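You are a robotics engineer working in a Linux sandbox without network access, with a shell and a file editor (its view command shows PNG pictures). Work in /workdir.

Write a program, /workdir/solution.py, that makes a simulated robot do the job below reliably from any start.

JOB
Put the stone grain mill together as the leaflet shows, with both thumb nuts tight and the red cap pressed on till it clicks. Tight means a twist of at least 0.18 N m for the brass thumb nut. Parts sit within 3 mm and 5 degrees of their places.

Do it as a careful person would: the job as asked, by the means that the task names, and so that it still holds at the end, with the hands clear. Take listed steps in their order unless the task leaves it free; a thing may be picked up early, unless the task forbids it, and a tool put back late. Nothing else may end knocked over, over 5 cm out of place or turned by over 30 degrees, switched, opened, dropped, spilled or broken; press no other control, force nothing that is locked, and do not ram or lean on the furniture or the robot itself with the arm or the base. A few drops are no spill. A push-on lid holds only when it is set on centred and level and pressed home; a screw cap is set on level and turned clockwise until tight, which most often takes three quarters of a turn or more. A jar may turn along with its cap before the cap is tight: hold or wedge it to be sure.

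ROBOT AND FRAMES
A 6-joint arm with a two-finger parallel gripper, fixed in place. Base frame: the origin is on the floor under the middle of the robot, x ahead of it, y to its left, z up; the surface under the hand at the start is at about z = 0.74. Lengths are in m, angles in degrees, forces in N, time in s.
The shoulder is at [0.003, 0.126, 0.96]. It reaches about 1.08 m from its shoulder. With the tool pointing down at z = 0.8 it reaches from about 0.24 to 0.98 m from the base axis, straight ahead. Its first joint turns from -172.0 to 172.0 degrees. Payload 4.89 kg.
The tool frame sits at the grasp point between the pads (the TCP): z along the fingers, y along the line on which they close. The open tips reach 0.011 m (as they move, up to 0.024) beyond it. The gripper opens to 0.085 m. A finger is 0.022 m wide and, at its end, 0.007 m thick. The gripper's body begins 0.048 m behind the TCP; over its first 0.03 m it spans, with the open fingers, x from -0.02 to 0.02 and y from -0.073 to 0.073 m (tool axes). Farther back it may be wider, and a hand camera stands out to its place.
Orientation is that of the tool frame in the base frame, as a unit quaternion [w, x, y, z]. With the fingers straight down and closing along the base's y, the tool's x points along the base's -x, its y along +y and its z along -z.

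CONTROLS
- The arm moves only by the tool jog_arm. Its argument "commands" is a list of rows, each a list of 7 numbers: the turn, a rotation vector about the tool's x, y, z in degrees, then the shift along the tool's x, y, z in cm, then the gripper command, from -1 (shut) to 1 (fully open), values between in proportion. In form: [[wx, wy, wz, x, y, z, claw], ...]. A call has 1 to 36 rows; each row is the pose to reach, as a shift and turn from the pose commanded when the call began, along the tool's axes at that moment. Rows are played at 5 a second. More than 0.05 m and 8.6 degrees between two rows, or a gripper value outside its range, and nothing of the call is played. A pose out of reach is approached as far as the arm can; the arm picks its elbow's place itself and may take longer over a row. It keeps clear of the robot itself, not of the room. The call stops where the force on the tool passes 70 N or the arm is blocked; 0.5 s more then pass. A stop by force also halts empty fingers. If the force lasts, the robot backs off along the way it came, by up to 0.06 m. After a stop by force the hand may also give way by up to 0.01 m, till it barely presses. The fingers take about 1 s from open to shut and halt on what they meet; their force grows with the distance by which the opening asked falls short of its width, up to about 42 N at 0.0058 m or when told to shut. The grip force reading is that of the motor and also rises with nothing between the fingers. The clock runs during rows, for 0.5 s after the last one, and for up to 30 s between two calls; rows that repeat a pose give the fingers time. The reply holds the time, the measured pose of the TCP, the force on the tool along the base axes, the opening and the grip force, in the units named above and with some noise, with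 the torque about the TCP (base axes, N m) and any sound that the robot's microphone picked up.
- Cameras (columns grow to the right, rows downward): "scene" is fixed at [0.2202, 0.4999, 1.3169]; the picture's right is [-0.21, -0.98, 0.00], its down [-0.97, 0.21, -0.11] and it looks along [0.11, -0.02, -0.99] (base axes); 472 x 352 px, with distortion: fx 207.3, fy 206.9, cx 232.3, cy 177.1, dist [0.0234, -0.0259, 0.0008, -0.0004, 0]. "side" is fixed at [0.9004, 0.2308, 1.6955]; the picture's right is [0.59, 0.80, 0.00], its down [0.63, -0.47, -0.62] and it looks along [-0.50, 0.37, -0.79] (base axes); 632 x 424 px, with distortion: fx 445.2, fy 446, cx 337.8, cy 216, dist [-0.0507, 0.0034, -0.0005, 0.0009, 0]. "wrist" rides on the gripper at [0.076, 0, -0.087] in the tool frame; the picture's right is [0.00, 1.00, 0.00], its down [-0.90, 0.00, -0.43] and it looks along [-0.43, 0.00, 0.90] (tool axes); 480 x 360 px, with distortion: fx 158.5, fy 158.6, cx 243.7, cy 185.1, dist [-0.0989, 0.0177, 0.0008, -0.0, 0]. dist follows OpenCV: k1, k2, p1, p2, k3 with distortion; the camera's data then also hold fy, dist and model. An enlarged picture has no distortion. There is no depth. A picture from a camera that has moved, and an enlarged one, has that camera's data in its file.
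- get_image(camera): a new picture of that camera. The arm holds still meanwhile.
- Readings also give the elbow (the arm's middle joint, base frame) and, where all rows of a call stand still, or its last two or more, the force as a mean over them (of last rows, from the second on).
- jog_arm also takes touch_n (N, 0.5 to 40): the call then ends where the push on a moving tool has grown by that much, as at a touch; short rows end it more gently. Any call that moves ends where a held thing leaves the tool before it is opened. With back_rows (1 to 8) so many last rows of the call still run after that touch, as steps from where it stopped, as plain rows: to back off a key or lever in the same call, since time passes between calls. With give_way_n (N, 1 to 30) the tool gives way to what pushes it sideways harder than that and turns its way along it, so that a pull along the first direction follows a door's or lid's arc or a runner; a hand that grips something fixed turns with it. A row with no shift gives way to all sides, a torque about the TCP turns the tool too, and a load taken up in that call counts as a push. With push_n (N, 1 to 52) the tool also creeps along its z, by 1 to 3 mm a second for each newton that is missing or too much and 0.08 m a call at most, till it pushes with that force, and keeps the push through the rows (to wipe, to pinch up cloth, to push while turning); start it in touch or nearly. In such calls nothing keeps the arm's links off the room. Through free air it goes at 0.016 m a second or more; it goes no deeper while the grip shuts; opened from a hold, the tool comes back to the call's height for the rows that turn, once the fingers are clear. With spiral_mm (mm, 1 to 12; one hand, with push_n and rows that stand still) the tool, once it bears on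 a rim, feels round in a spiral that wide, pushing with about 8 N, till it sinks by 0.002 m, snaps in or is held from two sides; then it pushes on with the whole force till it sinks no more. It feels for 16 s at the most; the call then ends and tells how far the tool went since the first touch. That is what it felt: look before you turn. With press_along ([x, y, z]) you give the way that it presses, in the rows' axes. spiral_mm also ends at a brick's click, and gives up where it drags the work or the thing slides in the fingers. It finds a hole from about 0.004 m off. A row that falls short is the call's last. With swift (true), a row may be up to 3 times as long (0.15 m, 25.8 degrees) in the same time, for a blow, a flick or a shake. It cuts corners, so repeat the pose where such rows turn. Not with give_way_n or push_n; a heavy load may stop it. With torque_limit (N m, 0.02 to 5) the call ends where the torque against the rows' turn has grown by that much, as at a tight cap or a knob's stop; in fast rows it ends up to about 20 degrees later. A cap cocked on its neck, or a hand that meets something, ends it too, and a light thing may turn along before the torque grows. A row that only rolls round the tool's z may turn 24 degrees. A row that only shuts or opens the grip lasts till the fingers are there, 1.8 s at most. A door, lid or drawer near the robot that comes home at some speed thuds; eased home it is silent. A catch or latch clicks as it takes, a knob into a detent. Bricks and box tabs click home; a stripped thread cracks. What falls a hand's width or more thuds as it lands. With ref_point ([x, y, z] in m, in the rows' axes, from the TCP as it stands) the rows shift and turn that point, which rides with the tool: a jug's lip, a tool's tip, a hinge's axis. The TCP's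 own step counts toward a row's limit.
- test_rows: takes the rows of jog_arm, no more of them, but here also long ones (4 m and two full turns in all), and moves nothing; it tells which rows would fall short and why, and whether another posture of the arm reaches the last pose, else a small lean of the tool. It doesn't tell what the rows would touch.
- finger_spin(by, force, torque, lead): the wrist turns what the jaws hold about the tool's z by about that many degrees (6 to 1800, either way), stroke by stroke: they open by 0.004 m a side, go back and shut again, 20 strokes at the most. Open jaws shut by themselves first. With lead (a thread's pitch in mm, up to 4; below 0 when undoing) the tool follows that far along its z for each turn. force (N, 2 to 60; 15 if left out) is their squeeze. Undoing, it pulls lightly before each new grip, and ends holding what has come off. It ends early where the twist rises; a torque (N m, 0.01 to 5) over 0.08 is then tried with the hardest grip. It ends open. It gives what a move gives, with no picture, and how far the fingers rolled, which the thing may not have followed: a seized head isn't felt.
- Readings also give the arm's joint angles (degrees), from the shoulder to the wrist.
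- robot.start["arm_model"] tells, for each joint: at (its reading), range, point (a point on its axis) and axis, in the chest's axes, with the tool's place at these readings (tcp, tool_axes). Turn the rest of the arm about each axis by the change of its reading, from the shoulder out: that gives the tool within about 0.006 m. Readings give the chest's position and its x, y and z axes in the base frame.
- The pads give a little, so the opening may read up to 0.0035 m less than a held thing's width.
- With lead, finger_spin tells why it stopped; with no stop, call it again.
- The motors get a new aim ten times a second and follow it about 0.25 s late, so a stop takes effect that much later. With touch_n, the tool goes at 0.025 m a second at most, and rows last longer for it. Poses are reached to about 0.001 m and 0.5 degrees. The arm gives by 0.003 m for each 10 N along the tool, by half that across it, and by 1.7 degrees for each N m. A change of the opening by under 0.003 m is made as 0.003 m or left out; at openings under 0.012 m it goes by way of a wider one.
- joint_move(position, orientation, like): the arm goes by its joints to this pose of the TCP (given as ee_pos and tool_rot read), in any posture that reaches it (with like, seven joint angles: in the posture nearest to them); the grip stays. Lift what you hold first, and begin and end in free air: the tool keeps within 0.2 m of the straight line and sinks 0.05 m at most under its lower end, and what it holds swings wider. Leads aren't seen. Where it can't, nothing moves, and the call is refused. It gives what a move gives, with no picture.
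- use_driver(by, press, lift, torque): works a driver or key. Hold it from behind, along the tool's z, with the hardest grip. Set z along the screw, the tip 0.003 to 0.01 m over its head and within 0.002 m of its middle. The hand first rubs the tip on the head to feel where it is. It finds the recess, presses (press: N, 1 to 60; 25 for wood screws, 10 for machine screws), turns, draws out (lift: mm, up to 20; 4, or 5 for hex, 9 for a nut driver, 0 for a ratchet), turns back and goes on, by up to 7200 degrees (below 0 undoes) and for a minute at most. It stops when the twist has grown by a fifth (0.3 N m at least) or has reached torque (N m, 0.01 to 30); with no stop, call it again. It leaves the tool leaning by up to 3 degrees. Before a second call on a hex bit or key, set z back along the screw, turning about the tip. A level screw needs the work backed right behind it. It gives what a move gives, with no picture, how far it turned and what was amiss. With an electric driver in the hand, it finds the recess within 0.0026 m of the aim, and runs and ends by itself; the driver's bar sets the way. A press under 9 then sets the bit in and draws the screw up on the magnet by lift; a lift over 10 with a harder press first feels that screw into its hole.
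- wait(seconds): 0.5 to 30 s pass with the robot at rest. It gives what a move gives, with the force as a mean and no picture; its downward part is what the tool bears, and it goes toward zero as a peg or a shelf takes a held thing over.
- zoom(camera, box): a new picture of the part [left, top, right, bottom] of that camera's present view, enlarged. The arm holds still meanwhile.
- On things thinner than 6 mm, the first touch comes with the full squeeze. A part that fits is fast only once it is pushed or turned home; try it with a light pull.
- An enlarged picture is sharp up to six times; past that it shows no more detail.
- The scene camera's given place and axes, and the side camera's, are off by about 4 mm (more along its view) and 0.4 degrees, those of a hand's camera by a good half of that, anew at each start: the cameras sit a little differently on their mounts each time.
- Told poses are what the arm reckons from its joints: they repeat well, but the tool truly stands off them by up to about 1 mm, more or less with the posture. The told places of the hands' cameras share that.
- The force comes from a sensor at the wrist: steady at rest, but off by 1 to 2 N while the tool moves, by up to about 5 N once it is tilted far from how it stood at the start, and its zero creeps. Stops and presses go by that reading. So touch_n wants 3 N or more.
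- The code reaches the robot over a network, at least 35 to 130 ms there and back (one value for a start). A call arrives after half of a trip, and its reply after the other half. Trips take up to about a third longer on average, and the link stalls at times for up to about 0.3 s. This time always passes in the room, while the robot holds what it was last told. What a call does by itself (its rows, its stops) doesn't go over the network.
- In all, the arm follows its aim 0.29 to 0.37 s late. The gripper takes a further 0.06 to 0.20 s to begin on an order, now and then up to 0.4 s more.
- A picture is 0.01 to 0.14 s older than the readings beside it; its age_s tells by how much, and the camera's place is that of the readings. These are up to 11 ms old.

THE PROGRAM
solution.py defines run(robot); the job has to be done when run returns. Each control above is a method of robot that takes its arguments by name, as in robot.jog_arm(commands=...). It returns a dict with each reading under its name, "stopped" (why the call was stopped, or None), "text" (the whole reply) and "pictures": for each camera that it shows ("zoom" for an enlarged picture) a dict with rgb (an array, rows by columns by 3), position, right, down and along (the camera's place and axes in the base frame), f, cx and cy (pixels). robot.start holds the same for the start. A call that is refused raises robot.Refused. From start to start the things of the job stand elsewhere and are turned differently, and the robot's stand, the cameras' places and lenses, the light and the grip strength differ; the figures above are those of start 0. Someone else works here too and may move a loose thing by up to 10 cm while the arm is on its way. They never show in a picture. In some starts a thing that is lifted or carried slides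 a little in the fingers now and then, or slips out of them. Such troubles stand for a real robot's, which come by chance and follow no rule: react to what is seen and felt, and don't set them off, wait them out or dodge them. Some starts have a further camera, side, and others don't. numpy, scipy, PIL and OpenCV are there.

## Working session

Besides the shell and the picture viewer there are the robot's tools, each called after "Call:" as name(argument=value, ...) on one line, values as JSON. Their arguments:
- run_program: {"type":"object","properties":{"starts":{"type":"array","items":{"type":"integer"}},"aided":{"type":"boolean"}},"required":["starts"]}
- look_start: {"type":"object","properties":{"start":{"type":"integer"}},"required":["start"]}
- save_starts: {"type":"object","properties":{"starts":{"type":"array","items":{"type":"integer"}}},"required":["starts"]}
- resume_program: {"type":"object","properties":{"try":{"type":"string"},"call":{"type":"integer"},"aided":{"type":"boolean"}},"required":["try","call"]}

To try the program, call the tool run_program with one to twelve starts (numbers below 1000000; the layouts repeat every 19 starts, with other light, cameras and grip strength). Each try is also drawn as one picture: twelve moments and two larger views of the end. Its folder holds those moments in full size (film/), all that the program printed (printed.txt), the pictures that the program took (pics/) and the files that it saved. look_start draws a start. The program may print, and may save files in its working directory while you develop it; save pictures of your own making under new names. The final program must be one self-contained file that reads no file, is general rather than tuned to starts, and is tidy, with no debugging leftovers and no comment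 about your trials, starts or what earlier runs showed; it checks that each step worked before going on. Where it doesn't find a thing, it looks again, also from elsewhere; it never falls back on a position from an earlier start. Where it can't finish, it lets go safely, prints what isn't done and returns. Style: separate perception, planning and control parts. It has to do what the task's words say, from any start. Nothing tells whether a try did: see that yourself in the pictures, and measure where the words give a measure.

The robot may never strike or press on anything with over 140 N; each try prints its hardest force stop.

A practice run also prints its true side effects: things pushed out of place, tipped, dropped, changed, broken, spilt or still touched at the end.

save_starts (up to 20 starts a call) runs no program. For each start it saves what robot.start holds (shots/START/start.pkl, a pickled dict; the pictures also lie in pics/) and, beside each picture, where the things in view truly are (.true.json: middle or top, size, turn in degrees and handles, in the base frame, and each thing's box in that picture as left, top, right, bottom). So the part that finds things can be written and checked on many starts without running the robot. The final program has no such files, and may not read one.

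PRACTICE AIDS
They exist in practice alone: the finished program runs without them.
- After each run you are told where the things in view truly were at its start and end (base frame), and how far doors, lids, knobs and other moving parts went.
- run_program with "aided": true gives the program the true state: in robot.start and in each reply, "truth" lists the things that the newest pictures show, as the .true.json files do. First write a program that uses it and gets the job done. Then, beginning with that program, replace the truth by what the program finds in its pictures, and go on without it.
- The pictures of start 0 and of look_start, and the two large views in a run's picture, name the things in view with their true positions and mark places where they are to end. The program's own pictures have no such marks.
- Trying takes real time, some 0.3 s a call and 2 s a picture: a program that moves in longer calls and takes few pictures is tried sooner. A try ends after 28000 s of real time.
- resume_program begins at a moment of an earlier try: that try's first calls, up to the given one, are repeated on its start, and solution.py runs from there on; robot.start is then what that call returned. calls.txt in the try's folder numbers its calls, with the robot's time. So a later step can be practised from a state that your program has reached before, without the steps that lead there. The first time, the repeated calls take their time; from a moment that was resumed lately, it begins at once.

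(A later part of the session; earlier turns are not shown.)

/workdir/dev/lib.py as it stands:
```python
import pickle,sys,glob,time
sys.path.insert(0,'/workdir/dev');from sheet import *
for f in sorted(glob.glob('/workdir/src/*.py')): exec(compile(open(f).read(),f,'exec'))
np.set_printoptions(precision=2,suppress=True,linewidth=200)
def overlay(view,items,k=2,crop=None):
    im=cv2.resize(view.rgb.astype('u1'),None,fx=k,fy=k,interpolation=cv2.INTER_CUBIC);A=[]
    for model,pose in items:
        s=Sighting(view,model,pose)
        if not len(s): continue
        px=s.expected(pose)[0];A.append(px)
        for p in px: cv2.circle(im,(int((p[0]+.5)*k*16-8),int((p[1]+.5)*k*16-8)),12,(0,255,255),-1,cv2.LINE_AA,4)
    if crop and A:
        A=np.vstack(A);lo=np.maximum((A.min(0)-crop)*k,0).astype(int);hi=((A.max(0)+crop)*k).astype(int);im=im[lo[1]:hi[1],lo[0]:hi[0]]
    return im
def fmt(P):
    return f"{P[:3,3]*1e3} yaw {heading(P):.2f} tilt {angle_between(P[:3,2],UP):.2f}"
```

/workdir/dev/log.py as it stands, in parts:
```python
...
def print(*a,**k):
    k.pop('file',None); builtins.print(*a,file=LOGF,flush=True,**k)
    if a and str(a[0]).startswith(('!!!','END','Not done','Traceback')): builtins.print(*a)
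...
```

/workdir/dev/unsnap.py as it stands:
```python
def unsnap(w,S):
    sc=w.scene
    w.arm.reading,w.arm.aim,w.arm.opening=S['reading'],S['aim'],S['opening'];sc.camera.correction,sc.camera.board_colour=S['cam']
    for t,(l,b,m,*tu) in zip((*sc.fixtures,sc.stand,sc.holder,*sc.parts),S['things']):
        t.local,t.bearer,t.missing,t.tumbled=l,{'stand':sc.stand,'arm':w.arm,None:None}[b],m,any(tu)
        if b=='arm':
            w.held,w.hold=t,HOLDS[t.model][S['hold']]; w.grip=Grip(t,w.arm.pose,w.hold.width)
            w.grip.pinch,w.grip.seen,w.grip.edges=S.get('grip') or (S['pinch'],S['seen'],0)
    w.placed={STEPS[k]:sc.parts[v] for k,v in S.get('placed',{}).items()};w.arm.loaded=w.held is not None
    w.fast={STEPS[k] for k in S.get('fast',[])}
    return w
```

Call:
run_program(starts=[1019,1020,1021,1022,1023,1024,1025,1026,1027,1028,1029,1030])

```text
start 1019: the program ran to its end; ended at 2657 s after 1075 calls; force stops 0; side effects: none; picture: runs/050_start1019/film.png
truly, at the start (base frame, m): beech mill stand middle [0.267, 0.788, 0.851], turned -4.0 degrees; bronze bush middle [0.378, 0.648, 0.765], turned 164.0 degrees; flat-sided bed stone middle [-0.025, 0.655, 0.762], turned 0.0 degrees; steel spindle middle [-0.008, 0.77, 0.84], turned 0.0 degrees; white spacer ring middle [-0.009, 0.536, 0.756], turned -106.0 degrees; round runner stone middle [0.09, 0.655, 0.768], turned 0.0 degrees; beech casing middle [0.532, 0.726, 0.781], turned 111.0 degrees; copper hopper middle [0.692, 0.715, 0.778], turned 148.0 degrees; dark bridge bar middle [0.509, 0.56, 0.758], turned -65.0 degrees; black crank middle [0.169, 0.62, 0.764], turned -94.0 degrees; flour catcher middle [0.266, 0.559, 0.77], turned -176.0 degrees; black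 sleeve middle [0.38, 0.496, 0.777], turned 137.0 degrees; black sleeve middle [0.349, 0.596, 0.777], turned 77.0 degrees; brass thumb nut middle [0.636, 0.524, 0.759], turned 49.0 degrees; brass thumb nut middle [0.686, 0.557, 0.759], turned -1.0 degrees; red spindle cap middle [0.317, 0.653, 0.759], turned 145.0 degrees
truly, at the end (base frame, m): beech mill stand middle [0.267, 0.788, 0.851], turned -4.0 degrees; bronze bush middle [0.268, 0.788, 0.813], turned 164.0 degrees; flat-sided bed stone middle [0.268, 0.788, 0.824], turned -4.0 degrees; steel spindle middle [0.268, 0.788, 0.89], turned -4.0 degrees; white spacer ring middle [0.268, 0.788, 0.83], turned -159.0 degrees; round runner stone middle [0.267, 0.788, 0.851], turned 175.0 degrees; beech casing middle [0.268, 0.788, 0.843], turned 99.0 degrees; copper hopper middle [0.268, 0.789, 0.892], turned 153.0 degrees; dark bridge bar middle [0.268, 0.788, 0.93], turned 176.0 degrees; black crank middle [0.315, 0.785, 0.969], turned -4.0 degrees; flour catcher middle [0.266, 0.754, 0.778], turned -4.0 degrees; black sleeve middle [0.2, 0.793, 0.899], turned 137.0 degrees; black sleeve middle [0.335, 0.783, 0.899], turned 75.0 degrees; brass thumb nut middle [0.335, 0.783, 0.943], turned 18.0 degrees; brass thumb nut middle [0.2, 0.793, 0.943], turned 97.0 degrees; red spindle cap middle [0.269, 0.788, 0.973], turned 152.0 degrees
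Trying again: the stand isn't found.
Trying again: the stand isn't found.
Trying again: the part has slipped out of the fingers.
Trying again: the casing isn't seen in its place.
Trying again: the casing isn't seen in its place.
Trying again: the casing isn't seen in its place.
Trying again: the casing isn't seen in its place.
Trying again: the casing isn't seen in its place.
Trying again: the casing isn't seen in its place.
Trying again: the casing isn't seen in its place.
Trying again: the casing isn't seen in its place.
Trying again: the part has slipped out of the fingers.
Trying again: the part has slipped out of the fingers.
Trying again: there is no room to take the thumb nut.

start 1020: the program ran to its end; ended at 1706 s after 710 calls; force stops 0; side effects: none; picture: runs/050_start1020/film.png
truly, at the start (base frame, m): beech mill stand middle [0.332, 0.534, 0.851], turned -178.0 degrees; bronze bush middle [0.266, 0.425, 0.765], turned -85.0 degrees; flat-sided bed stone middle [-0.021, 0.366, 0.762], turned -155.0 degrees; steel spindle middle [-0.008, 0.62, 0.84], turned 0.0 degrees; white spacer ring middle [0.049, 0.366, 0.756], turned -89.0 degrees; round runner stone middle [0.09, 0.505, 0.768], turned 0.0 degrees; beech casing middle [0.671, 0.587, 0.781], turned 93.0 degrees; copper hopper middle [0.678, 0.378, 0.778], turned 81.0 degrees; dark bridge bar middle [0.59, 0.485, 0.758], turned 0.0 degrees; black crank middle [0.144, 0.666, 0.758], turned -9.0 degrees; flour catcher middle [0.158, 0.341, 0.77], turned -101.0 degrees; black sleeve middle [0.525, 0.572, 0.777], turned -106.0 degrees; black sleeve middle [0.277, 0.353, 0.777], turned -64.0 degrees; brass thumb nut middle [0.357, 0.411, 0.759], turned 81.0 degrees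; brass thumb nut middle [0.566, 0.396, 0.759], turned -179.0 degrees; red spindle cap middle [0.501, 0.405, 0.759], turned -176.0 degrees
truly, at the end (base frame, m): beech mill stand middle [0.332, 0.534, 0.851], turned -178.0 degrees; bronze bush middle [0.332, 0.534, 0.813], turned -71.0 degrees; flat-sided bed stone middle [0.332, 0.534, 0.824], turned -178.0 degrees; steel spindle middle [0.332, 0.534, 0.89], turned 3.0 degrees; white spacer ring middle [0.332, 0.534, 0.83], turned 93.0 degrees; round runner stone middle [0.333, 0.534, 0.851], turned 2.0 degrees; beech casing middle [0.332, 0.535, 0.843], turned 88.0 degrees; copper hopper middle [0.332, 0.535, 0.892], turned 89.0 degrees; dark bridge bar middle [0.333, 0.534, 0.93], turned 2.0 degrees; black crank middle [0.287, 0.532, 0.97], turned -177.0 degrees; flour catcher middle [0.331, 0.568, 0.778], turned -178.0 degrees; black sleeve middle [0.265, 0.531, 0.899], turned -109.0 degrees; black sleeve middle [0.399, 0.537, 0.899], turned -65.0 degrees; brass thumb nut middle [0.4, 0.537, 0.943], turned 49.0 degrees; brass thumb nut middle [0.264, 0.531, 0.943], turned 150.0 degrees; red spindle cap middle [0.332, 0.534, 0.973], turned -174.0 degrees
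Trying again: the fingers missed the hopper.

start 1021: the program ran to its end; ended at 1506 s after 672 calls; force stops 0; side effects: none; picture: runs/050_start1021/film.png
truly, at the start (base frame, m): beech mill stand middle [0.272, 0.708, 0.851], turned 13.0 degrees; bronze bush middle [0.337, 0.474, 0.765], turned -60.0 degrees; flat-sided bed stone middle [-0.025, 0.605, 0.762], turned 0.0 degrees; steel spindle middle [-0.008, 0.72, 0.84], turned 0.0 degrees; white spacer ring middle [0.055, 0.483, 0.756], turned -23.0 degrees; round runner stone middle [0.09, 0.605, 0.768], turned 0.0 degrees; beech casing middle [0.52, 0.695, 0.781], turned 0.0 degrees; copper hopper middle [0.714, 0.72, 0.778], turned 14.0 degrees; dark bridge bar middle [0.626, 0.597, 0.758], turned -14.0 degrees; black crank middle [0.094, 0.72, 0.789], turned 0.0 degrees; flour catcher middle [0.267, 0.544, 0.77], turned -93.0 degrees; black sleeve middle [0.184, 0.46, 0.777], turned -151.0 degrees; black sleeve middle [0.443, 0.564, 0.777], turned -103.0 degrees; brass thumb nut middle [0.602, 0.67, 0.759], turned 28.0 degrees; brass thumb nut middle [0.697, 0.507, 0.759], turned 10.0 degrees; red spindle cap middle [0.431, 0.46, 0.759], turned 110.0 degrees
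truly, at the end (base frame, m): beech mill stand middle [0.272, 0.708, 0.851], turned 13.0 degrees; bronze bush middle [0.272, 0.708, 0.813], turned -62.0 degrees; flat-sided bed stone middle [0.273, 0.709, 0.824], turned 14.0 degrees; steel spindle middle [0.272, 0.708, 0.89], turned 14.0 degrees; white spacer ring middle [0.273, 0.708, 0.83], turned -61.0 degrees; round runner stone middle [0.272, 0.708, 0.851], turned -167.0 degrees; beech casing middle [0.272, 0.708, 0.843], turned 2.0 degrees; copper hopper middle [0.272, 0.708, 0.892], turned 36.0 degrees; dark bridge bar middle [0.272, 0.708, 0.93], turned 14.0 degrees; black crank middle [0.317, 0.719, 0.969], turned 14.0 degrees; flour catcher middle [0.28, 0.675, 0.778], turned 14.0 degrees; black sleeve middle [0.338, 0.724, 0.899], turned -144.0 degrees; black sleeve middle [0.205, 0.693, 0.899], turned -98.0 degrees; brass thumb nut middle [0.206, 0.692, 0.943], turned -6.0 degrees; brass thumb nut middle [0.338, 0.724, 0.943], turned -13.0 degrees; red spindle cap middle [0.273, 0.708, 0.973], turned 112.0 degrees
Trying again: the bridge bar isn't where it was.

start 1022: the program ran to its end; ended at 2464 s after 877 calls; force stops 0; side effects: none; picture: runs/050_start1022/film.png
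truly, at the start (base frame, m): beech mill stand middle [0.38, 0.62, 0.851], turned 0.0 degrees; bronze bush middle [0.254, 0.68, 0.765], turned -3.0 degrees; flat-sided bed stone middle [0.025, 0.555, 0.762], turned 0.0 degrees; steel spindle middle [0.042, 0.67, 0.84], turned 0.0 degrees; white spacer ring middle [-0.017, 0.457, 0.756], turned -170.0 degrees; round runner stone middle [0.14, 0.555, 0.768], turned 0.0 degrees; beech casing middle [0.57, 0.645, 0.781], turned 0.0 degrees; copper hopper middle [0.737, 0.63, 0.778], turned 26.0 degrees; dark bridge bar middle [0.532, 0.5, 0.758], turned -178.0 degrees; black crank middle [0.159, 0.676, 0.787], turned -92.0 degrees; flour catcher middle [0.23, 0.397, 0.77], turned -24.0 degrees; black sleeve middle [0.384, 0.517, 0.777], turned 54.0 degrees; black sleeve middle [0.406, 0.419, 0.777], turned 93.0 degrees; brass thumb nut middle [0.534, 0.387, 0.759], turned 135.0 degrees; brass thumb nut middle [0.723, 0.413, 0.759], turned -95.0 degrees; red spindle cap middle [0.35, 0.396, 0.759], turned -143.0 degrees
truly, at the end (base frame, m): beech mill stand middle [0.38, 0.62, 0.851], turned 0.0 degrees; bronze bush middle [0.381, 0.62, 0.813], turned 12.0 degrees; flat-sided bed stone middle [0.38, 0.62, 0.824], turned 0.0 degrees; steel spindle middle [0.381, 0.62, 0.89], turned 0.0 degrees; white spacer ring middle [0.381, 0.62, 0.83], turned 15.0 degrees; round runner stone middle [0.381, 0.62, 0.851], turned 0.0 degrees; beech casing middle [0.381, 0.621, 0.843], turned 2.0 degrees; copper hopper middle [0.381, 0.622, 0.892], turned 25.0 degrees; dark bridge bar middle [0.38, 0.62, 0.93], turned 180.0 degrees; black crank middle [0.159, 0.676, 0.787], turned -92.0 degrees; flour catcher middle [0.38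, 0.586, 0.778], turned 0.0 degrees; black sleeve middle [0.313, 0.621, 0.899], turned 47.0 degrees; black sleeve middle [0.448, 0.62, 0.899], turned 83.0 degrees; brass thumb nut middle [0.448, 0.62, 0.943], turned 113.0 degrees; brass thumb nut middle [0.726, 0.431, 0.766], turned -173.0 degrees; red spindle cap middle [0.35, 0.396, 0.759], turned -143.0 degrees
Trying again: the fingers missed the bronze bush.
Trying again: the part has slipped out of the fingers.
Trying again: the part has slipped out of the fingers.
Trying again: the part has slipped out of the fingers.
Trying again: the thumb nut isn't where it was.
Trying again: no way is found to move the thumb nut.
Trying again: the thumb nut isn't where it was.
Trying again: no way is found to move the thumb nut.
Trying again: no way is found to move the thumb nut.
Trying again: the thumb nut isn't where it was.
Trying again: the thumb nut isn't where it was.
Trying again: the thumb nut isn't where it was.
Trying again: the thumb nut isn't where it was.
Trying again: the thumb nut isn't where it was.
Trying again: the thumb nut isn't where it was.
Not done: thumb nut, crank, red cap; no way is found to move the thumb nut.
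Trying again: no way is found to move the thumb nut.

start 1023: the program ran to its end; ended at 1635 s after 673 calls; force stops 0; side effects: none; picture: runs/050_start1023/film.png
truly, at the start (base frame, m): beech mill stand middle [0.38, 0.62, 0.851], turned 0.0 degrees; bronze bush middle [0.235, 0.539, 0.765], turned 76.0 degrees; flat-sided bed stone middle [0.025, 0.555, 0.762], turned 0.0 degrees; steel spindle middle [0.042, 0.67, 0.84], turned 0.0 degrees; white spacer ring middle [0.13, 0.44, 0.756], turned 0.0 degrees; round runner stone middle [0.14, 0.555, 0.768], turned 0.0 degrees; beech casing middle [0.57, 0.645, 0.781], turned 0.0 degrees; copper hopper middle [0.715, 0.645, 0.778], turned 0.0 degrees; dark bridge bar middle [0.626, 0.56, 0.758], turned -175.0 degrees; black crank middle [0.144, 0.67, 0.789], turned 0.0 degrees; flour catcher middle [0.364, 0.446, 0.77], turned -112.0 degrees; black sleeve middle [0.516, 0.477, 0.777], turned -28.0 degrees; black sleeve middle [0.26, 0.498, 0.777], turned 100.0 degrees; brass thumb nut middle [0.674, 0.472, 0.759], turned 95.0 degrees; brass thumb nut middle [0.468, 0.513, 0.759], turned 131.0 degrees; red spindle cap middle [0.642, 0.404, 0.759], turned 25.0 degrees
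truly, at the end (base frame, m): beech mill stand middle [0.38, 0.62, 0.851], turned 0.0 degrees; bronze bush middle [0.38, 0.619, 0.813], turned 55.0 degrees; flat-sided bed stone middle [0.38, 0.619, 0.824], turned 1.0 degrees; steel spindle middle [0.38, 0.62, 0.89], turned 0.0 degrees; white spacer ring middle [0.38, 0.62, 0.83], turned -150.0 degrees; round runner stone middle [0.38, 0.619, 0.851], turned 0.0 degrees; beech casing middle [0.38, 0.619, 0.843], turned 1.0 degrees; copper hopper middle [0.38, 0.62, 0.892], turned 3.0 degrees; dark bridge bar middle [0.38, 0.62, 0.93], turned 180.0 degrees; black crank middle [0.427, 0.62, 0.969], turned 0.0 degrees; flour catcher middle [0.38, 0.585, 0.778], turned 0.0 degrees; black sleeve middle [0.312, 0.62, 0.899], turned -28.0 degrees; black sleeve middle [0.448, 0.619, 0.899], turned 98.0 degrees; brass thumb nut middle [0.448, 0.62, 0.943], turned 66.0 degrees; brass thumb nut middle [0.312, 0.62, 0.943], turned 99.0 degrees; red spindle cap middle [0.381, 0.62, 0.973], turned 28.0 degrees
Trying again: the part has slipped out of the fingers.

start 1024: the program ran to its end; ended at 1643 s after 677 calls; force stops 0; side effects: none; picture: runs/050_start1024/film.png
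truly, at the start (base frame, m): beech mill stand middle [0.26, 0.634, 0.851], turned -179.0 degrees; bronze bush middle [0.341, 0.469, 0.765], turned 19.0 degrees; flat-sided bed stone middle [-0.025, 0.605, 0.762], turned 0.0 degrees; steel spindle middle [-0.008, 0.72, 0.84], turned 0.0 degrees; white spacer ring middle [0.022, 0.482, 0.756], turned -78.0 degrees; round runner stone middle [0.09, 0.605, 0.768], turned 0.0 degrees; beech casing middle [0.52, 0.695, 0.781], turned 0.0 degrees; copper hopper middle [0.685, 0.729, 0.778], turned 5.0 degrees; dark bridge bar middle [0.59, 0.585, 0.758], turned 0.0 degrees; black crank middle [0.094, 0.72, 0.789], turned 0.0 degrees; flour catcher middle [0.185, 0.495, 0.77], turned 0.0 degrees; black sleeve middle [0.462, 0.546, 0.777], turned -71.0 degrees; black sleeve middle [0.245, 0.483, 0.777], turned -122.0 degrees; brass thumb nut middle [0.494, 0.502, 0.759], turned 115.0 degrees; brass thumb nut middle [0.635, 0.456, 0.759], turned 57.0 degrees; red spindle cap middle [0.375, 0.692, 0.759], turned 87.0 degrees
truly, at the end (base frame, m): beech mill stand middle [0.26, 0.634, 0.851], turned -179.0 degrees; bronze bush middle [0.261, 0.634, 0.813], turned 23.0 degrees; flat-sided bed stone middle [0.261, 0.634, 0.824], turned 0.0 degrees; steel spindle middle [0.26, 0.634, 0.89], turned 1.0 degrees; white spacer ring middle [0.261, 0.633, 0.83], turned 109.0 degrees; round runner stone middle [0.261, 0.634, 0.851], turned -179.0 degrees; beech casing middle [0.26, 0.633, 0.843], turned 9.0 degrees; copper hopper middle [0.259, 0.633, 0.892], turned 9.0 degrees; dark bridge bar middle [0.261, 0.634, 0.93], turned 1.0 degrees; black crank middle [0.214, 0.634, 0.969], turned -179.0 degrees; flour catcher middle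 [0.259, 0.668, 0.778], turned -179.0 degrees; black sleeve middle [0.192, 0.633, 0.899], turned -81.0 degrees; black sleeve middle [0.328, 0.635, 0.899], turned -126.0 degrees; brass thumb nut middle [0.328, 0.635, 0.943], turned 84.0 degrees; brass thumb nut middle [0.192, 0.633, 0.943], turned 34.0 degrees; red spindle cap middle [0.26, 0.634, 0.973], turned 85.0 degrees

start 1025: the program ran to its end; ended at 1833 s after 755 calls; force stops 0; side effects: none; picture: runs/050_start1025/film.png
truly, at the start (base frame, m): beech mill stand middle [0.403, 0.68, 0.851], turned 22.0 degrees; bronze bush middle [0.164, 0.525, 0.765], turned 140.0 degrees; flat-sided bed stone middle [0.025, 0.655, 0.762], turned 0.0 degrees; steel spindle middle [0.042, 0.77, 0.84], turned 0.0 degrees; white spacer ring middle [0.067, 0.558, 0.756], turned -167.0 degrees; round runner stone middle [0.14, 0.655, 0.768], turned 0.0 degrees; beech casing middle [0.57, 0.745, 0.781], turned 0.0 degrees; copper hopper middle [0.718, 0.76, 0.778], turned 18.0 degrees; dark bridge bar middle [0.64, 0.635, 0.758], turned 0.0 degrees; black crank middle [0.259, 0.731, 0.764], turned 132.0 degrees; flour catcher middle [0.301, 0.535, 0.77], turned 90.0 degrees; black sleeve middle [0.626, 0.671, 0.777], turned -82.0 degrees; black sleeve middle [0.637, 0.572, 0.777], turned -166.0 degrees; brass thumb nut middle [0.763, 0.588, 0.759], turned -104.0 degrees; brass thumb nut middle [0.754, 0.635, 0.759], turned 114.0 degrees; red spindle cap middle [0.432, 0.494, 0.759], turned 107.0 degrees
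truly, at the end (base frame, m): beech mill stand middle [0.403, 0.68, 0.851], turned 22.0 degrees; bronze bush middle [0.403, 0.68, 0.813], turned 137.0 degrees; flat-sided bed stone middle [0.403, 0.68, 0.824], turned 22.0 degrees; steel spindle middle [0.403, 0.68, 0.89], turned 22.0 degrees; white spacer ring middle [0.403, 0.68, 0.83], turned 169.0 degrees; round runner stone middle [0.403, 0.68, 0.851], turned -158.0 degrees; beech casing middle [0.403, 0.679, 0.843], turned 7.0 degrees; copper hopper middle [0.403, 0.679, 0.892], turned 54.0 degrees; dark bridge bar middle [0.403, 0.68, 0.93], turned 22.0 degrees; black crank middle [0.446, 0.698, 0.969], turned 22.0 degrees; flour catcher middle [0.416, 0.648, 0.778], turned 22.0 degrees; black sleeve middle [0.34, 0.654, 0.899], turned -90.0 degrees; black sleeve middle [0.466, 0.706, 0.899], turned -168.0 degrees; brass thumb nut middle [0.466, 0.706, 0.943], turned -130.0 degrees; brass thumb nut middle [0.34, 0.654, 0.943], turned 104.0 degrees; red spindle cap middle [0.403, 0.68, 0.973], turned 110.0 degrees
Trying again: the flour catcher isn't where it was.
Trying again: the part has slipped out of the fingers.
Trying again: the crank can't be brought to its place.
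Trying again: the crank can't be brought to its place.

start 1026: the program ran to its end; ended at 1610 s after 662 calls; force stops 0; side effects: none; picture: runs/050_start1026/film.png
truly, at the start (base frame, m): beech mill stand middle [0.369, 0.494, 0.851], turned 177.0 degrees; bronze bush middle [0.223, 0.62, 0.765], turned -113.0 degrees; flat-sided bed stone middle [-0.025, 0.505, 0.762], turned 0.0 degrees; steel spindle middle [-0.008, 0.62, 0.84], turned 0.0 degrees; white spacer ring middle [0.017, 0.368, 0.756], turned 167.0 degrees; round runner stone middle [0.09, 0.505, 0.768], turned 0.0 degrees; beech casing middle [0.52, 0.595, 0.781], turned 0.0 degrees; copper hopper middle [0.691, 0.593, 0.778], turned -80.0 degrees; dark bridge bar middle [0.547, 0.341, 0.758], turned 179.0 degrees; black crank middle [0.094, 0.62, 0.789], turned 0.0 degrees; flour catcher middle [0.216, 0.361, 0.77], turned 179.0 degrees; black sleeve middle [0.308, 0.382, 0.777], turned 83.0 degrees; black sleeve middle [0.388, 0.593, 0.777], turned 47.0 degrees; brass thumb nut middle [0.351, 0.353, 0.759], turned 159.0 degrees; brass thumb nut middle [0.604, 0.499, 0.759], turned 165.0 degrees; red spindle cap middle [0.511, 0.4, 0.759], turned -58.0 degrees
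truly, at the end (base frame, m): beech mill stand middle [0.369, 0.494, 0.851], turned 177.0 degrees; bronze bush middle [0.369, 0.494, 0.813], turned -109.0 degrees; flat-sided bed stone middle [0.37, 0.494, 0.824], turned -4.0 degrees; steel spindle middle [0.369, 0.494, 0.89], turned -3.0 degrees; white spacer ring middle [0.369, 0.494, 0.83], turned 16.0 degrees; round runner stone middle [0.37, 0.493, 0.851], turned -3.0 degrees; beech casing middle [0.37, 0.494, 0.843], turned -5.0 degrees; copper hopper middle [0.369, 0.494, 0.892], turned -80.0 degrees; dark bridge bar middle [0.369, 0.494, 0.93], turned 177.0 degrees; black crank middle [0.323, 0.496, 0.969], turned 177.0 degrees; flour catcher middle [0.37, 0.528, 0.778], turned 177.0 degrees; black sleeve middle [0.437, 0.49, 0.899], turned 78.0 degrees; black sleeve middle [0.302, 0.497, 0.899], turned 35.0 degrees; brass thumb nut middle [0.301, 0.497, 0.943], turned 135.0 degrees; brass thumb nut middle [0.437, 0.49, 0.943], turned 131.0 degrees; red spindle cap middle [0.368, 0.494, 0.973], turned -54.0 degrees

start 1027: the program ran to its end; ended at 1624 s after 694 calls; force stops 0; side effects: none; picture: runs/050_start1027/film.png
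truly, at the start (base frame, m): beech mill stand middle [0.472, 0.671, 0.851], turned -88.0 degrees; bronze bush middle [0.311, 0.726, 0.765], turned -136.0 degrees; flat-sided bed stone middle [0.075, 0.605, 0.762], turned 0.0 degrees; steel spindle middle [0.092, 0.72, 0.84], turned 0.0 degrees; white spacer ring middle [0.136, 0.503, 0.756], turned 111.0 degrees; round runner stone middle [0.19, 0.605, 0.768], turned 0.0 degrees; beech casing middle [0.62, 0.695, 0.781], turned 0.0 degrees; copper hopper middle [0.756, 0.677, 0.778], turned 71.0 degrees; dark bridge bar middle [0.69, 0.585, 0.758], turned 0.0 degrees; black crank middle [0.194, 0.72, 0.789], turned 0.0 degrees; flour catcher middle [0.288, 0.516, 0.77], turned 0.0 degrees; black sleeve middle [0.745, 0.488, 0.777], turned -156.0 degrees; black sleeve middle [0.597, 0.486, 0.777], turned 104.0 degrees; brass thumb nut middle [0.4, 0.465, 0.759], turned 158.0 degrees; brass thumb nut middle [0.777, 0.532, 0.759], turned -49.0 degrees; red spindle cap middle [0.292, 0.639, 0.759], turned -11.0 degrees
truly, at the end (base frame, m): beech mill stand middle [0.472, 0.671, 0.851], turned -88.0 degrees; bronze bush middle [0.472, 0.671, 0.813], turned -141.0 degrees; flat-sided bed stone middle [0.472, 0.671, 0.824], turned -88.0 degrees; steel spindle middle [0.472, 0.67, 0.89], turned 2.0 degrees; white spacer ring middle [0.472, 0.671, 0.83], turned 111.0 degrees; round runner stone middle [0.472, 0.671, 0.851], turned 92.0 degrees; beech casing middle [0.473, 0.671, 0.843], turned 11.0 degrees; copper hopper middle [0.473, 0.672, 0.892], turned 73.0 degrees; dark bridge bar middle [0.472, 0.671, 0.93], turned 92.0 degrees; black crank middle [0.473, 0.624, 0.969], turned -88.0 degrees; flour catcher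 middle [0.437, 0.67, 0.778], turned -88.0 degrees; black sleeve middle [0.471, 0.739, 0.899], turned -155.0 degrees; black sleeve middle [0.475, 0.603, 0.899], turned 102.0 degrees; brass thumb nut middle [0.475, 0.603, 0.943], turned 131.0 degrees; brass thumb nut middle [0.47, 0.739, 0.943], turned -83.0 degrees; red spindle cap middle [0.472, 0.67, 0.973], turned -7.0 degrees
Trying again: the flour catcher isn't where it was.

start 1028: the program ran to its end; ended at 1601 s after 650 calls; force stops 0; side effects: none; picture: runs/050_start1028/film.png
truly, at the start (base frame, m): beech mill stand middle [0.33, 0.57, 0.851], turned 0.0 degrees; bronze bush middle [0.212, 0.545, 0.765], turned -46.0 degrees; flat-sided bed stone middle [0.007, 0.371, 0.762], turned 74.0 degrees; steel spindle middle [-0.008, 0.62, 0.84], turned 0.0 degrees; white spacer ring middle [0.078, 0.37, 0.756], turned -27.0 degrees; round runner stone middle [0.09, 0.505, 0.768], turned 0.0 degrees; beech casing middle [0.532, 0.622, 0.781], turned 107.0 degrees; copper hopper middle [0.711, 0.57, 0.778], turned 43.0 degrees; dark bridge bar middle [0.679, 0.451, 0.758], turned -170.0 degrees; black crank middle [0.12, 0.618, 0.787], turned -74.0 degrees; flour catcher middle [0.32, 0.413, 0.77], turned -58.0 degrees; black sleeve middle [0.21, 0.608, 0.777], turned 65.0 degrees; black sleeve middle [0.417, 0.346, 0.777], turned 15.0 degrees; brass thumb nut middle [0.538, 0.461, 0.759], turned -115.0 degrees; brass thumb nut middle [0.543, 0.36, 0.759], turned 133.0 degrees; red spindle cap middle [0.212, 0.371, 0.759], turned 131.0 degrees
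truly, at the end (base frame, m): beech mill stand middle [0.33, 0.57, 0.851], turned 0.0 degrees; bronze bush middle [0.33, 0.57, 0.813], turned -80.0 degrees; flat-sided bed stone middle [0.33, 0.57, 0.824], turned 1.0 degrees; steel spindle middle [0.33, 0.57, 0.89], turned -1.0 degrees; white spacer ring middle [0.33, 0.57, 0.83], turned 167.0 degrees; round runner stone middle [0.33, 0.57, 0.851], turned 0.0 degrees; beech casing middle [0.331, 0.571, 0.843], turned 112.0 degrees; copper hopper middle [0.332, 0.572, 0.892], turned 45.0 degrees; dark bridge bar middle [0.33, 0.57, 0.93], turned 180.0 degrees; black crank middle [0.377, 0.57, 0.969], turned -1.0 degrees; flour catcher middle [0.33, 0.535, 0.778], turned 0.0 degrees; black sleeve middle [0.262, 0.57, 0.899], turned 69.0 degrees; black sleeve middle [0.398, 0.569, 0.899], turned 17.0 degrees; brass thumb nut middle [0.262, 0.57, 0.943], turned -146.0 degrees; brass thumb nut middle [0.398, 0.57, 0.943], turned 105.0 degrees; red spindle cap middle [0.331, 0.57, 0.973], turned 128.0 degrees

start 1029: the program ran to its end; ended at 1649 s after 688 calls; force stops 0; side effects: none; picture: runs/050_start1029/film.png
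truly, at the start (base frame, m): beech mill stand middle [0.311, 0.711, 0.851], turned -10.0 degrees; bronze bush middle [0.445, 0.63, 0.765], turned -144.0 degrees; flat-sided bed stone middle [-0.025, 0.655, 0.762], turned 0.0 degrees; steel spindle middle [-0.008, 0.77, 0.84], turned 0.0 degrees; white spacer ring middle [-0.029, 0.551, 0.756], turned -55.0 degrees; round runner stone middle [0.09, 0.655, 0.768], turned 0.0 degrees; beech casing middle [0.495, 0.768, 0.781], turned -9.0 degrees; copper hopper middle [0.665, 0.745, 0.778], turned 0.0 degrees; dark bridge bar middle [0.59, 0.635, 0.758], turned 0.0 degrees; black crank middle [0.094, 0.77, 0.789], turned 0.0 degrees; flour catcher middle [0.308, 0.522, 0.77], turned -21.0 degrees; black sleeve middle [0.399, 0.58, 0.777], turned -177.0 degrees; black sleeve middle [0.485, 0.675, 0.777], turned -89.0 degrees; brass thumb nut middle [0.611, 0.581, 0.759], turned 21.0 degrees; brass thumb nut middle [0.514, 0.589, 0.759], turned -146.0 degrees; red spindle cap middle [0.421, 0.498, 0.759], turned -34.0 degrees
truly, at the end (base frame, m): beech mill stand middle [0.311, 0.711, 0.851], turned -10.0 degrees; bronze bush middle [0.311, 0.711, 0.813], turned -145.0 degrees; flat-sided bed stone middle [0.311, 0.711, 0.824], turned -10.0 degrees; steel spindle middle [0.312, 0.711, 0.89], turned -10.0 degrees; white spacer ring middle [0.311, 0.71, 0.83], turned -14.0 degrees; round runner stone middle [0.311, 0.711, 0.851], turned 170.0 degrees; beech casing middle [0.312, 0.711, 0.843], turned -7.0 degrees; copper hopper middle [0.313, 0.712, 0.892], turned 1.0 degrees; dark bridge bar middle [0.312, 0.711, 0.93], turned -10.0 degrees; black crank middle [0.358, 0.704, 0.969], turned -10.0 degrees;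 flour catcher middle [0.305, 0.678, 0.778], turned -10.0 degrees; black sleeve middle [0.378, 0.698, 0.899], turned -166.0 degrees; black sleeve middle [0.245, 0.723, 0.899], turned -109.0 degrees; brass thumb nut middle [0.378, 0.699, 0.943], turned -2.0 degrees; brass thumb nut middle [0.244, 0.723, 0.943], turned 179.0 degrees; red spindle cap middle [0.313, 0.712, 0.973], turned -40.0 degrees
Trying again: the fingers missed the red cap.

start 1030: the program ran to its end; ended at 1665 s after 717 calls; force stops 0; side effects: none; picture: runs/050_start1030/film.png
truly, at the start (base frame, m): beech mill stand middle [0.482, 0.404, 0.851], turned -97.0 degrees; bronze bush middle [0.345, 0.61, 0.765], turned 86.0 degrees; flat-sided bed stone middle [0.125, 0.505, 0.762], turned 0.0 degrees; steel spindle middle [0.142, 0.62, 0.84], turned 0.0 degrees; white spacer ring middle [0.096, 0.386, 0.756], turned 110.0 degrees; round runner stone middle [0.24, 0.505, 0.768], turned 0.0 degrees; beech casing middle [0.683, 0.616, 0.781], turned -122.0 degrees; copper hopper middle [0.85, 0.622, 0.778], turned -92.0 degrees; dark bridge bar middle [0.74, 0.485, 0.758], turned 0.0 degrees; black crank middle [0.471, 0.564, 0.764], turned 45.0 degrees; flour catcher middle [0.302, 0.352, 0.77], turned 79.0 degrees; black sleeve middle [0.622, 0.499, 0.777], turned -71.0 degrees; black sleeve middle [0.584, 0.523, 0.777], turned -8.0 degrees; brass thumb nut middle [0.829, 0.357, 0.759], turned -81.0 degrees; brass thumb nut middle [0.607, 0.434, 0.759], turned -90.0 degrees; red spindle cap middle [0.759, 0.337, 0.759], turned 27.0 degrees
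truly, at the end (base frame, m): beech mill stand middle [0.482, 0.404, 0.851], turned -97.0 degrees; bronze bush middle [0.482, 0.404, 0.813], turned 84.0 degrees; flat-sided bed stone middle [0.482, 0.404, 0.824], turned -97.0 degrees; steel spindle middle [0.482, 0.404, 0.89], turned -7.0 degrees; white spacer ring middle [0.483, 0.404, 0.83], turned 148.0 degrees; round runner stone middle [0.482, 0.404, 0.851], turned -98.0 degrees; beech casing middle [0.483, 0.404, 0.843], turned -117.0 degrees; copper hopper middle [0.483, 0.403, 0.892], turned -95.0 degrees; dark bridge bar middle [0.482, 0.404, 0.93], turned 83.0 degrees; black crank middle [0.477, 0.359, 0.97], turned -97.0 degrees; flour catcher middle [0.448, 0.409, 0.778], turned -97.0 degrees; black sleeve middle [0.491, 0.471, 0.899], turned -73.0 degrees; black sleeve middle [0.474, 0.336, 0.899], turned -26.0 degrees; brass thumb nut middle [0.473, 0.336, 0.943], turned -109.0 degrees; brass thumb nut middle [0.491, 0.471, 0.943], turned -99.0 degrees; red spindle cap middle [0.482, 0.404, 0.973], turned 22.0 degrees
Trying again: the part has slipped out of the fingers.
```

View /workdir/runs/050_start1022/film.png

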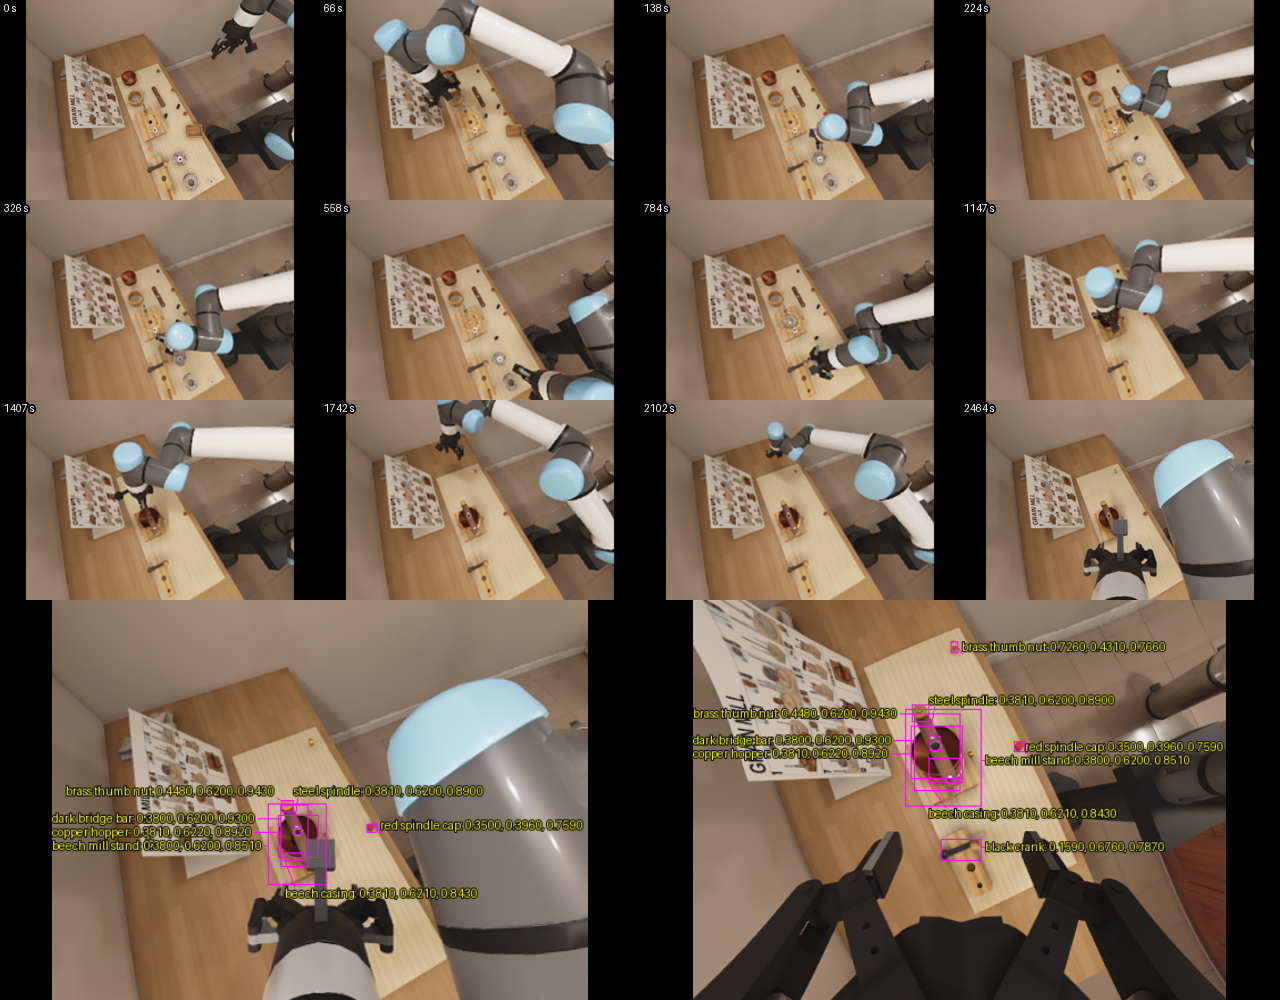

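```bash
cd /workdir; ls runs/050_start1022/pics | wc -l; ls runs/050_start1022/pics | tail -30; ls runs/050_start1019/pics | wc -l; head -30 runs/050_start1022/calls.txt; cat dev/dbg.py
```

```text
626
901_zoom.json
901_zoom.png
903_zoom.json
903_zoom.png
905_zoom.json
905_zoom.png
907_zoom.json
907_zoom.png
912_zoom.json
912_zoom.png
914_zoom.json
914_zoom.png
916_zoom.json
916_zoom.png
920_zoom.json
920_zoom.png
922_zoom.json
922_zoom.png
926_zoom.json
926_zoom.png
928_zoom.json
928_zoom.png
930_zoom.json
930_zoom.png
932_zoom.json
932_zoom.png
935_zoom.json
935_zoom.png
937_zoom.json
937_zoom.png
760
1 1.9 s jog_arm
2 7.1 s jog_arm
3 7.2 s zoom
4 11.7 s jog_arm
5 11.8 s zoom
6 16.3 s jog_arm
7 16.4 s zoom
8 26.4 s jog_arm
9 29.7 s jog_arm
10 29.8 s zoom
11 32.7 s jog_arm
12 32.7 s zoom
13 35.7 s jog_arm
14 35.7 s zoom
15 38.5 s jog_arm
16 38.5 s zoom
17 41.1 s jog_arm
18 41.1 s zoom
19 44.1 s jog_arm
20 44.1 s zoom
21 47.5 s jog_arm
22 47.5 s zoom
23 60.0 s jog_arm
24 60.0 s zoom
25 63.2 s jog_arm
26 63.2 s zoom
27 66.2 s jog_arm
28 66.3 s zoom
29 70.8 s jog_arm
30 70.9 s zoom
exec(open('/workdir/dev/lib.py').read())
MODELS={m.name:m for m in list(globals().values()) if isinstance(m,Model)}
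def loadrun(r):
    D=pickle.load(open((glob.glob(f'/workdir/runs/{r}/dbg.pkl') or glob.glob(f'/workdir/runs/{r}*/dbg.pkl'))[0],'rb'));cam=Camera();cam.correction,cam.board_colour=D['cam'];V={}
    for n,(told,lens,jpg,T,w) in D['views'].items():
        V[n]=View(dict(position=told[:3,3],right=told[:3,0],down=told[:3,1],along=told[:3,2],f=lens[0,0],fy=lens[1,1],cx=lens[0,2],cy=lens[1,2],rgb=cv2.imdecode(jpg,1)),cam,[(hand_body(w),T)]);V[n].tool=T
    return D,V
exec(open('/workdir/dev/unsnap.py').read())
def restore(D,n):
    class R: start=D['start']
    return unsnap(Assembler(R),D['states'][n])
def lean_of(tool): return np.degrees(np.arcsin(np.clip(tool[2,0],-1,1)))
if __name__=='__main__' and len(sys.argv)>2 and 'dbg' in sys.argv[0]:
    D,V=loadrun(sys.argv[1]);ns=[n for a in sys.argv[2:] for n in (range(int(a.split('-')[0]),int(a.split('-')[-1])+1)) if n in V]
    ims=[overlay(V[n],list({name:(MODELS[name],P) for _,name,P,P0,vs in D['ov'] if n in vs}.values())) for n in ns]
    c=3 if len(ns)<=9 else 4
    sheet(ims,'/workdir/m1.png',cols=min(c,len(ns)),size=(1800//c,1350//c),labels=ns)
```

```bash
cd /workdir; python3 - <<'E'
import glob,cv2,numpy as np,json
fs=sorted(glob.glob('runs/050_start1022/pics/*_zoom.png'),key=lambda f:int(f.split('/')[-1].split('_')[0]))
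print(len(fs)); ns=[int(f.split('/')[-1].split('_')[0]) for f in fs]
print(ns[-125:])
def sheet(fs,out,cols=8,w=240,h=180):
    rows=(len(fs)+cols-1)//cols; S=np.zeros((rows*h,cols*w,3),'u1')
    for i,f in enumerate(fs):
        im=cv2.resize(cv2.imread(f),(w,h),interpolation=cv2.INTER_AREA); cv2.putText(im,f.split('/')[-1].split('_')[0],(3,16),0,.55,(0,255,255),2)
        S[i//cols*h:i//cols*h+h,i%cols*w:i%cols*w+w]=im
    cv2.imwrite(out,S)
sheet(fs[-125:-69],'m1.png'); sheet(fs[-69:-5],'m2.png')
E
```

```text
310
[598, 600, 601, 604, 606, 607, 610, 612, 618, 621, 627, 629, 632, 634, 636, 638, 640, 642, 644, 646, 650, 652, 653, 656, 658, 664, 667, 670, 671, 680, 682, 683, 691, 693, 694, 702, 704, 705, 716, 718, 719, 727, 729, 730, 740, 742, 743, 746, 748, 749, 752, 754, 758, 760, 762, 766, 768, 770, 774, 776, 778, 780, 782, 784, 786, 788, 790, 792, 795, 797, 801, 803, 805, 807, 809, 811, 815, 817, 819, 822, 824, 826, 830, 832, 834, 838, 840, 844, 846, 848, 852, 854, 859, 861, 863, 865, 867, 869, 871, 873, 875, 877, 879, 881, 886, 888, 890, 893, 895, 899, 901, 903, 905, 907, 912, 914, 916, 920, 922, 926, 928, 930, 932, 935, 937]
```

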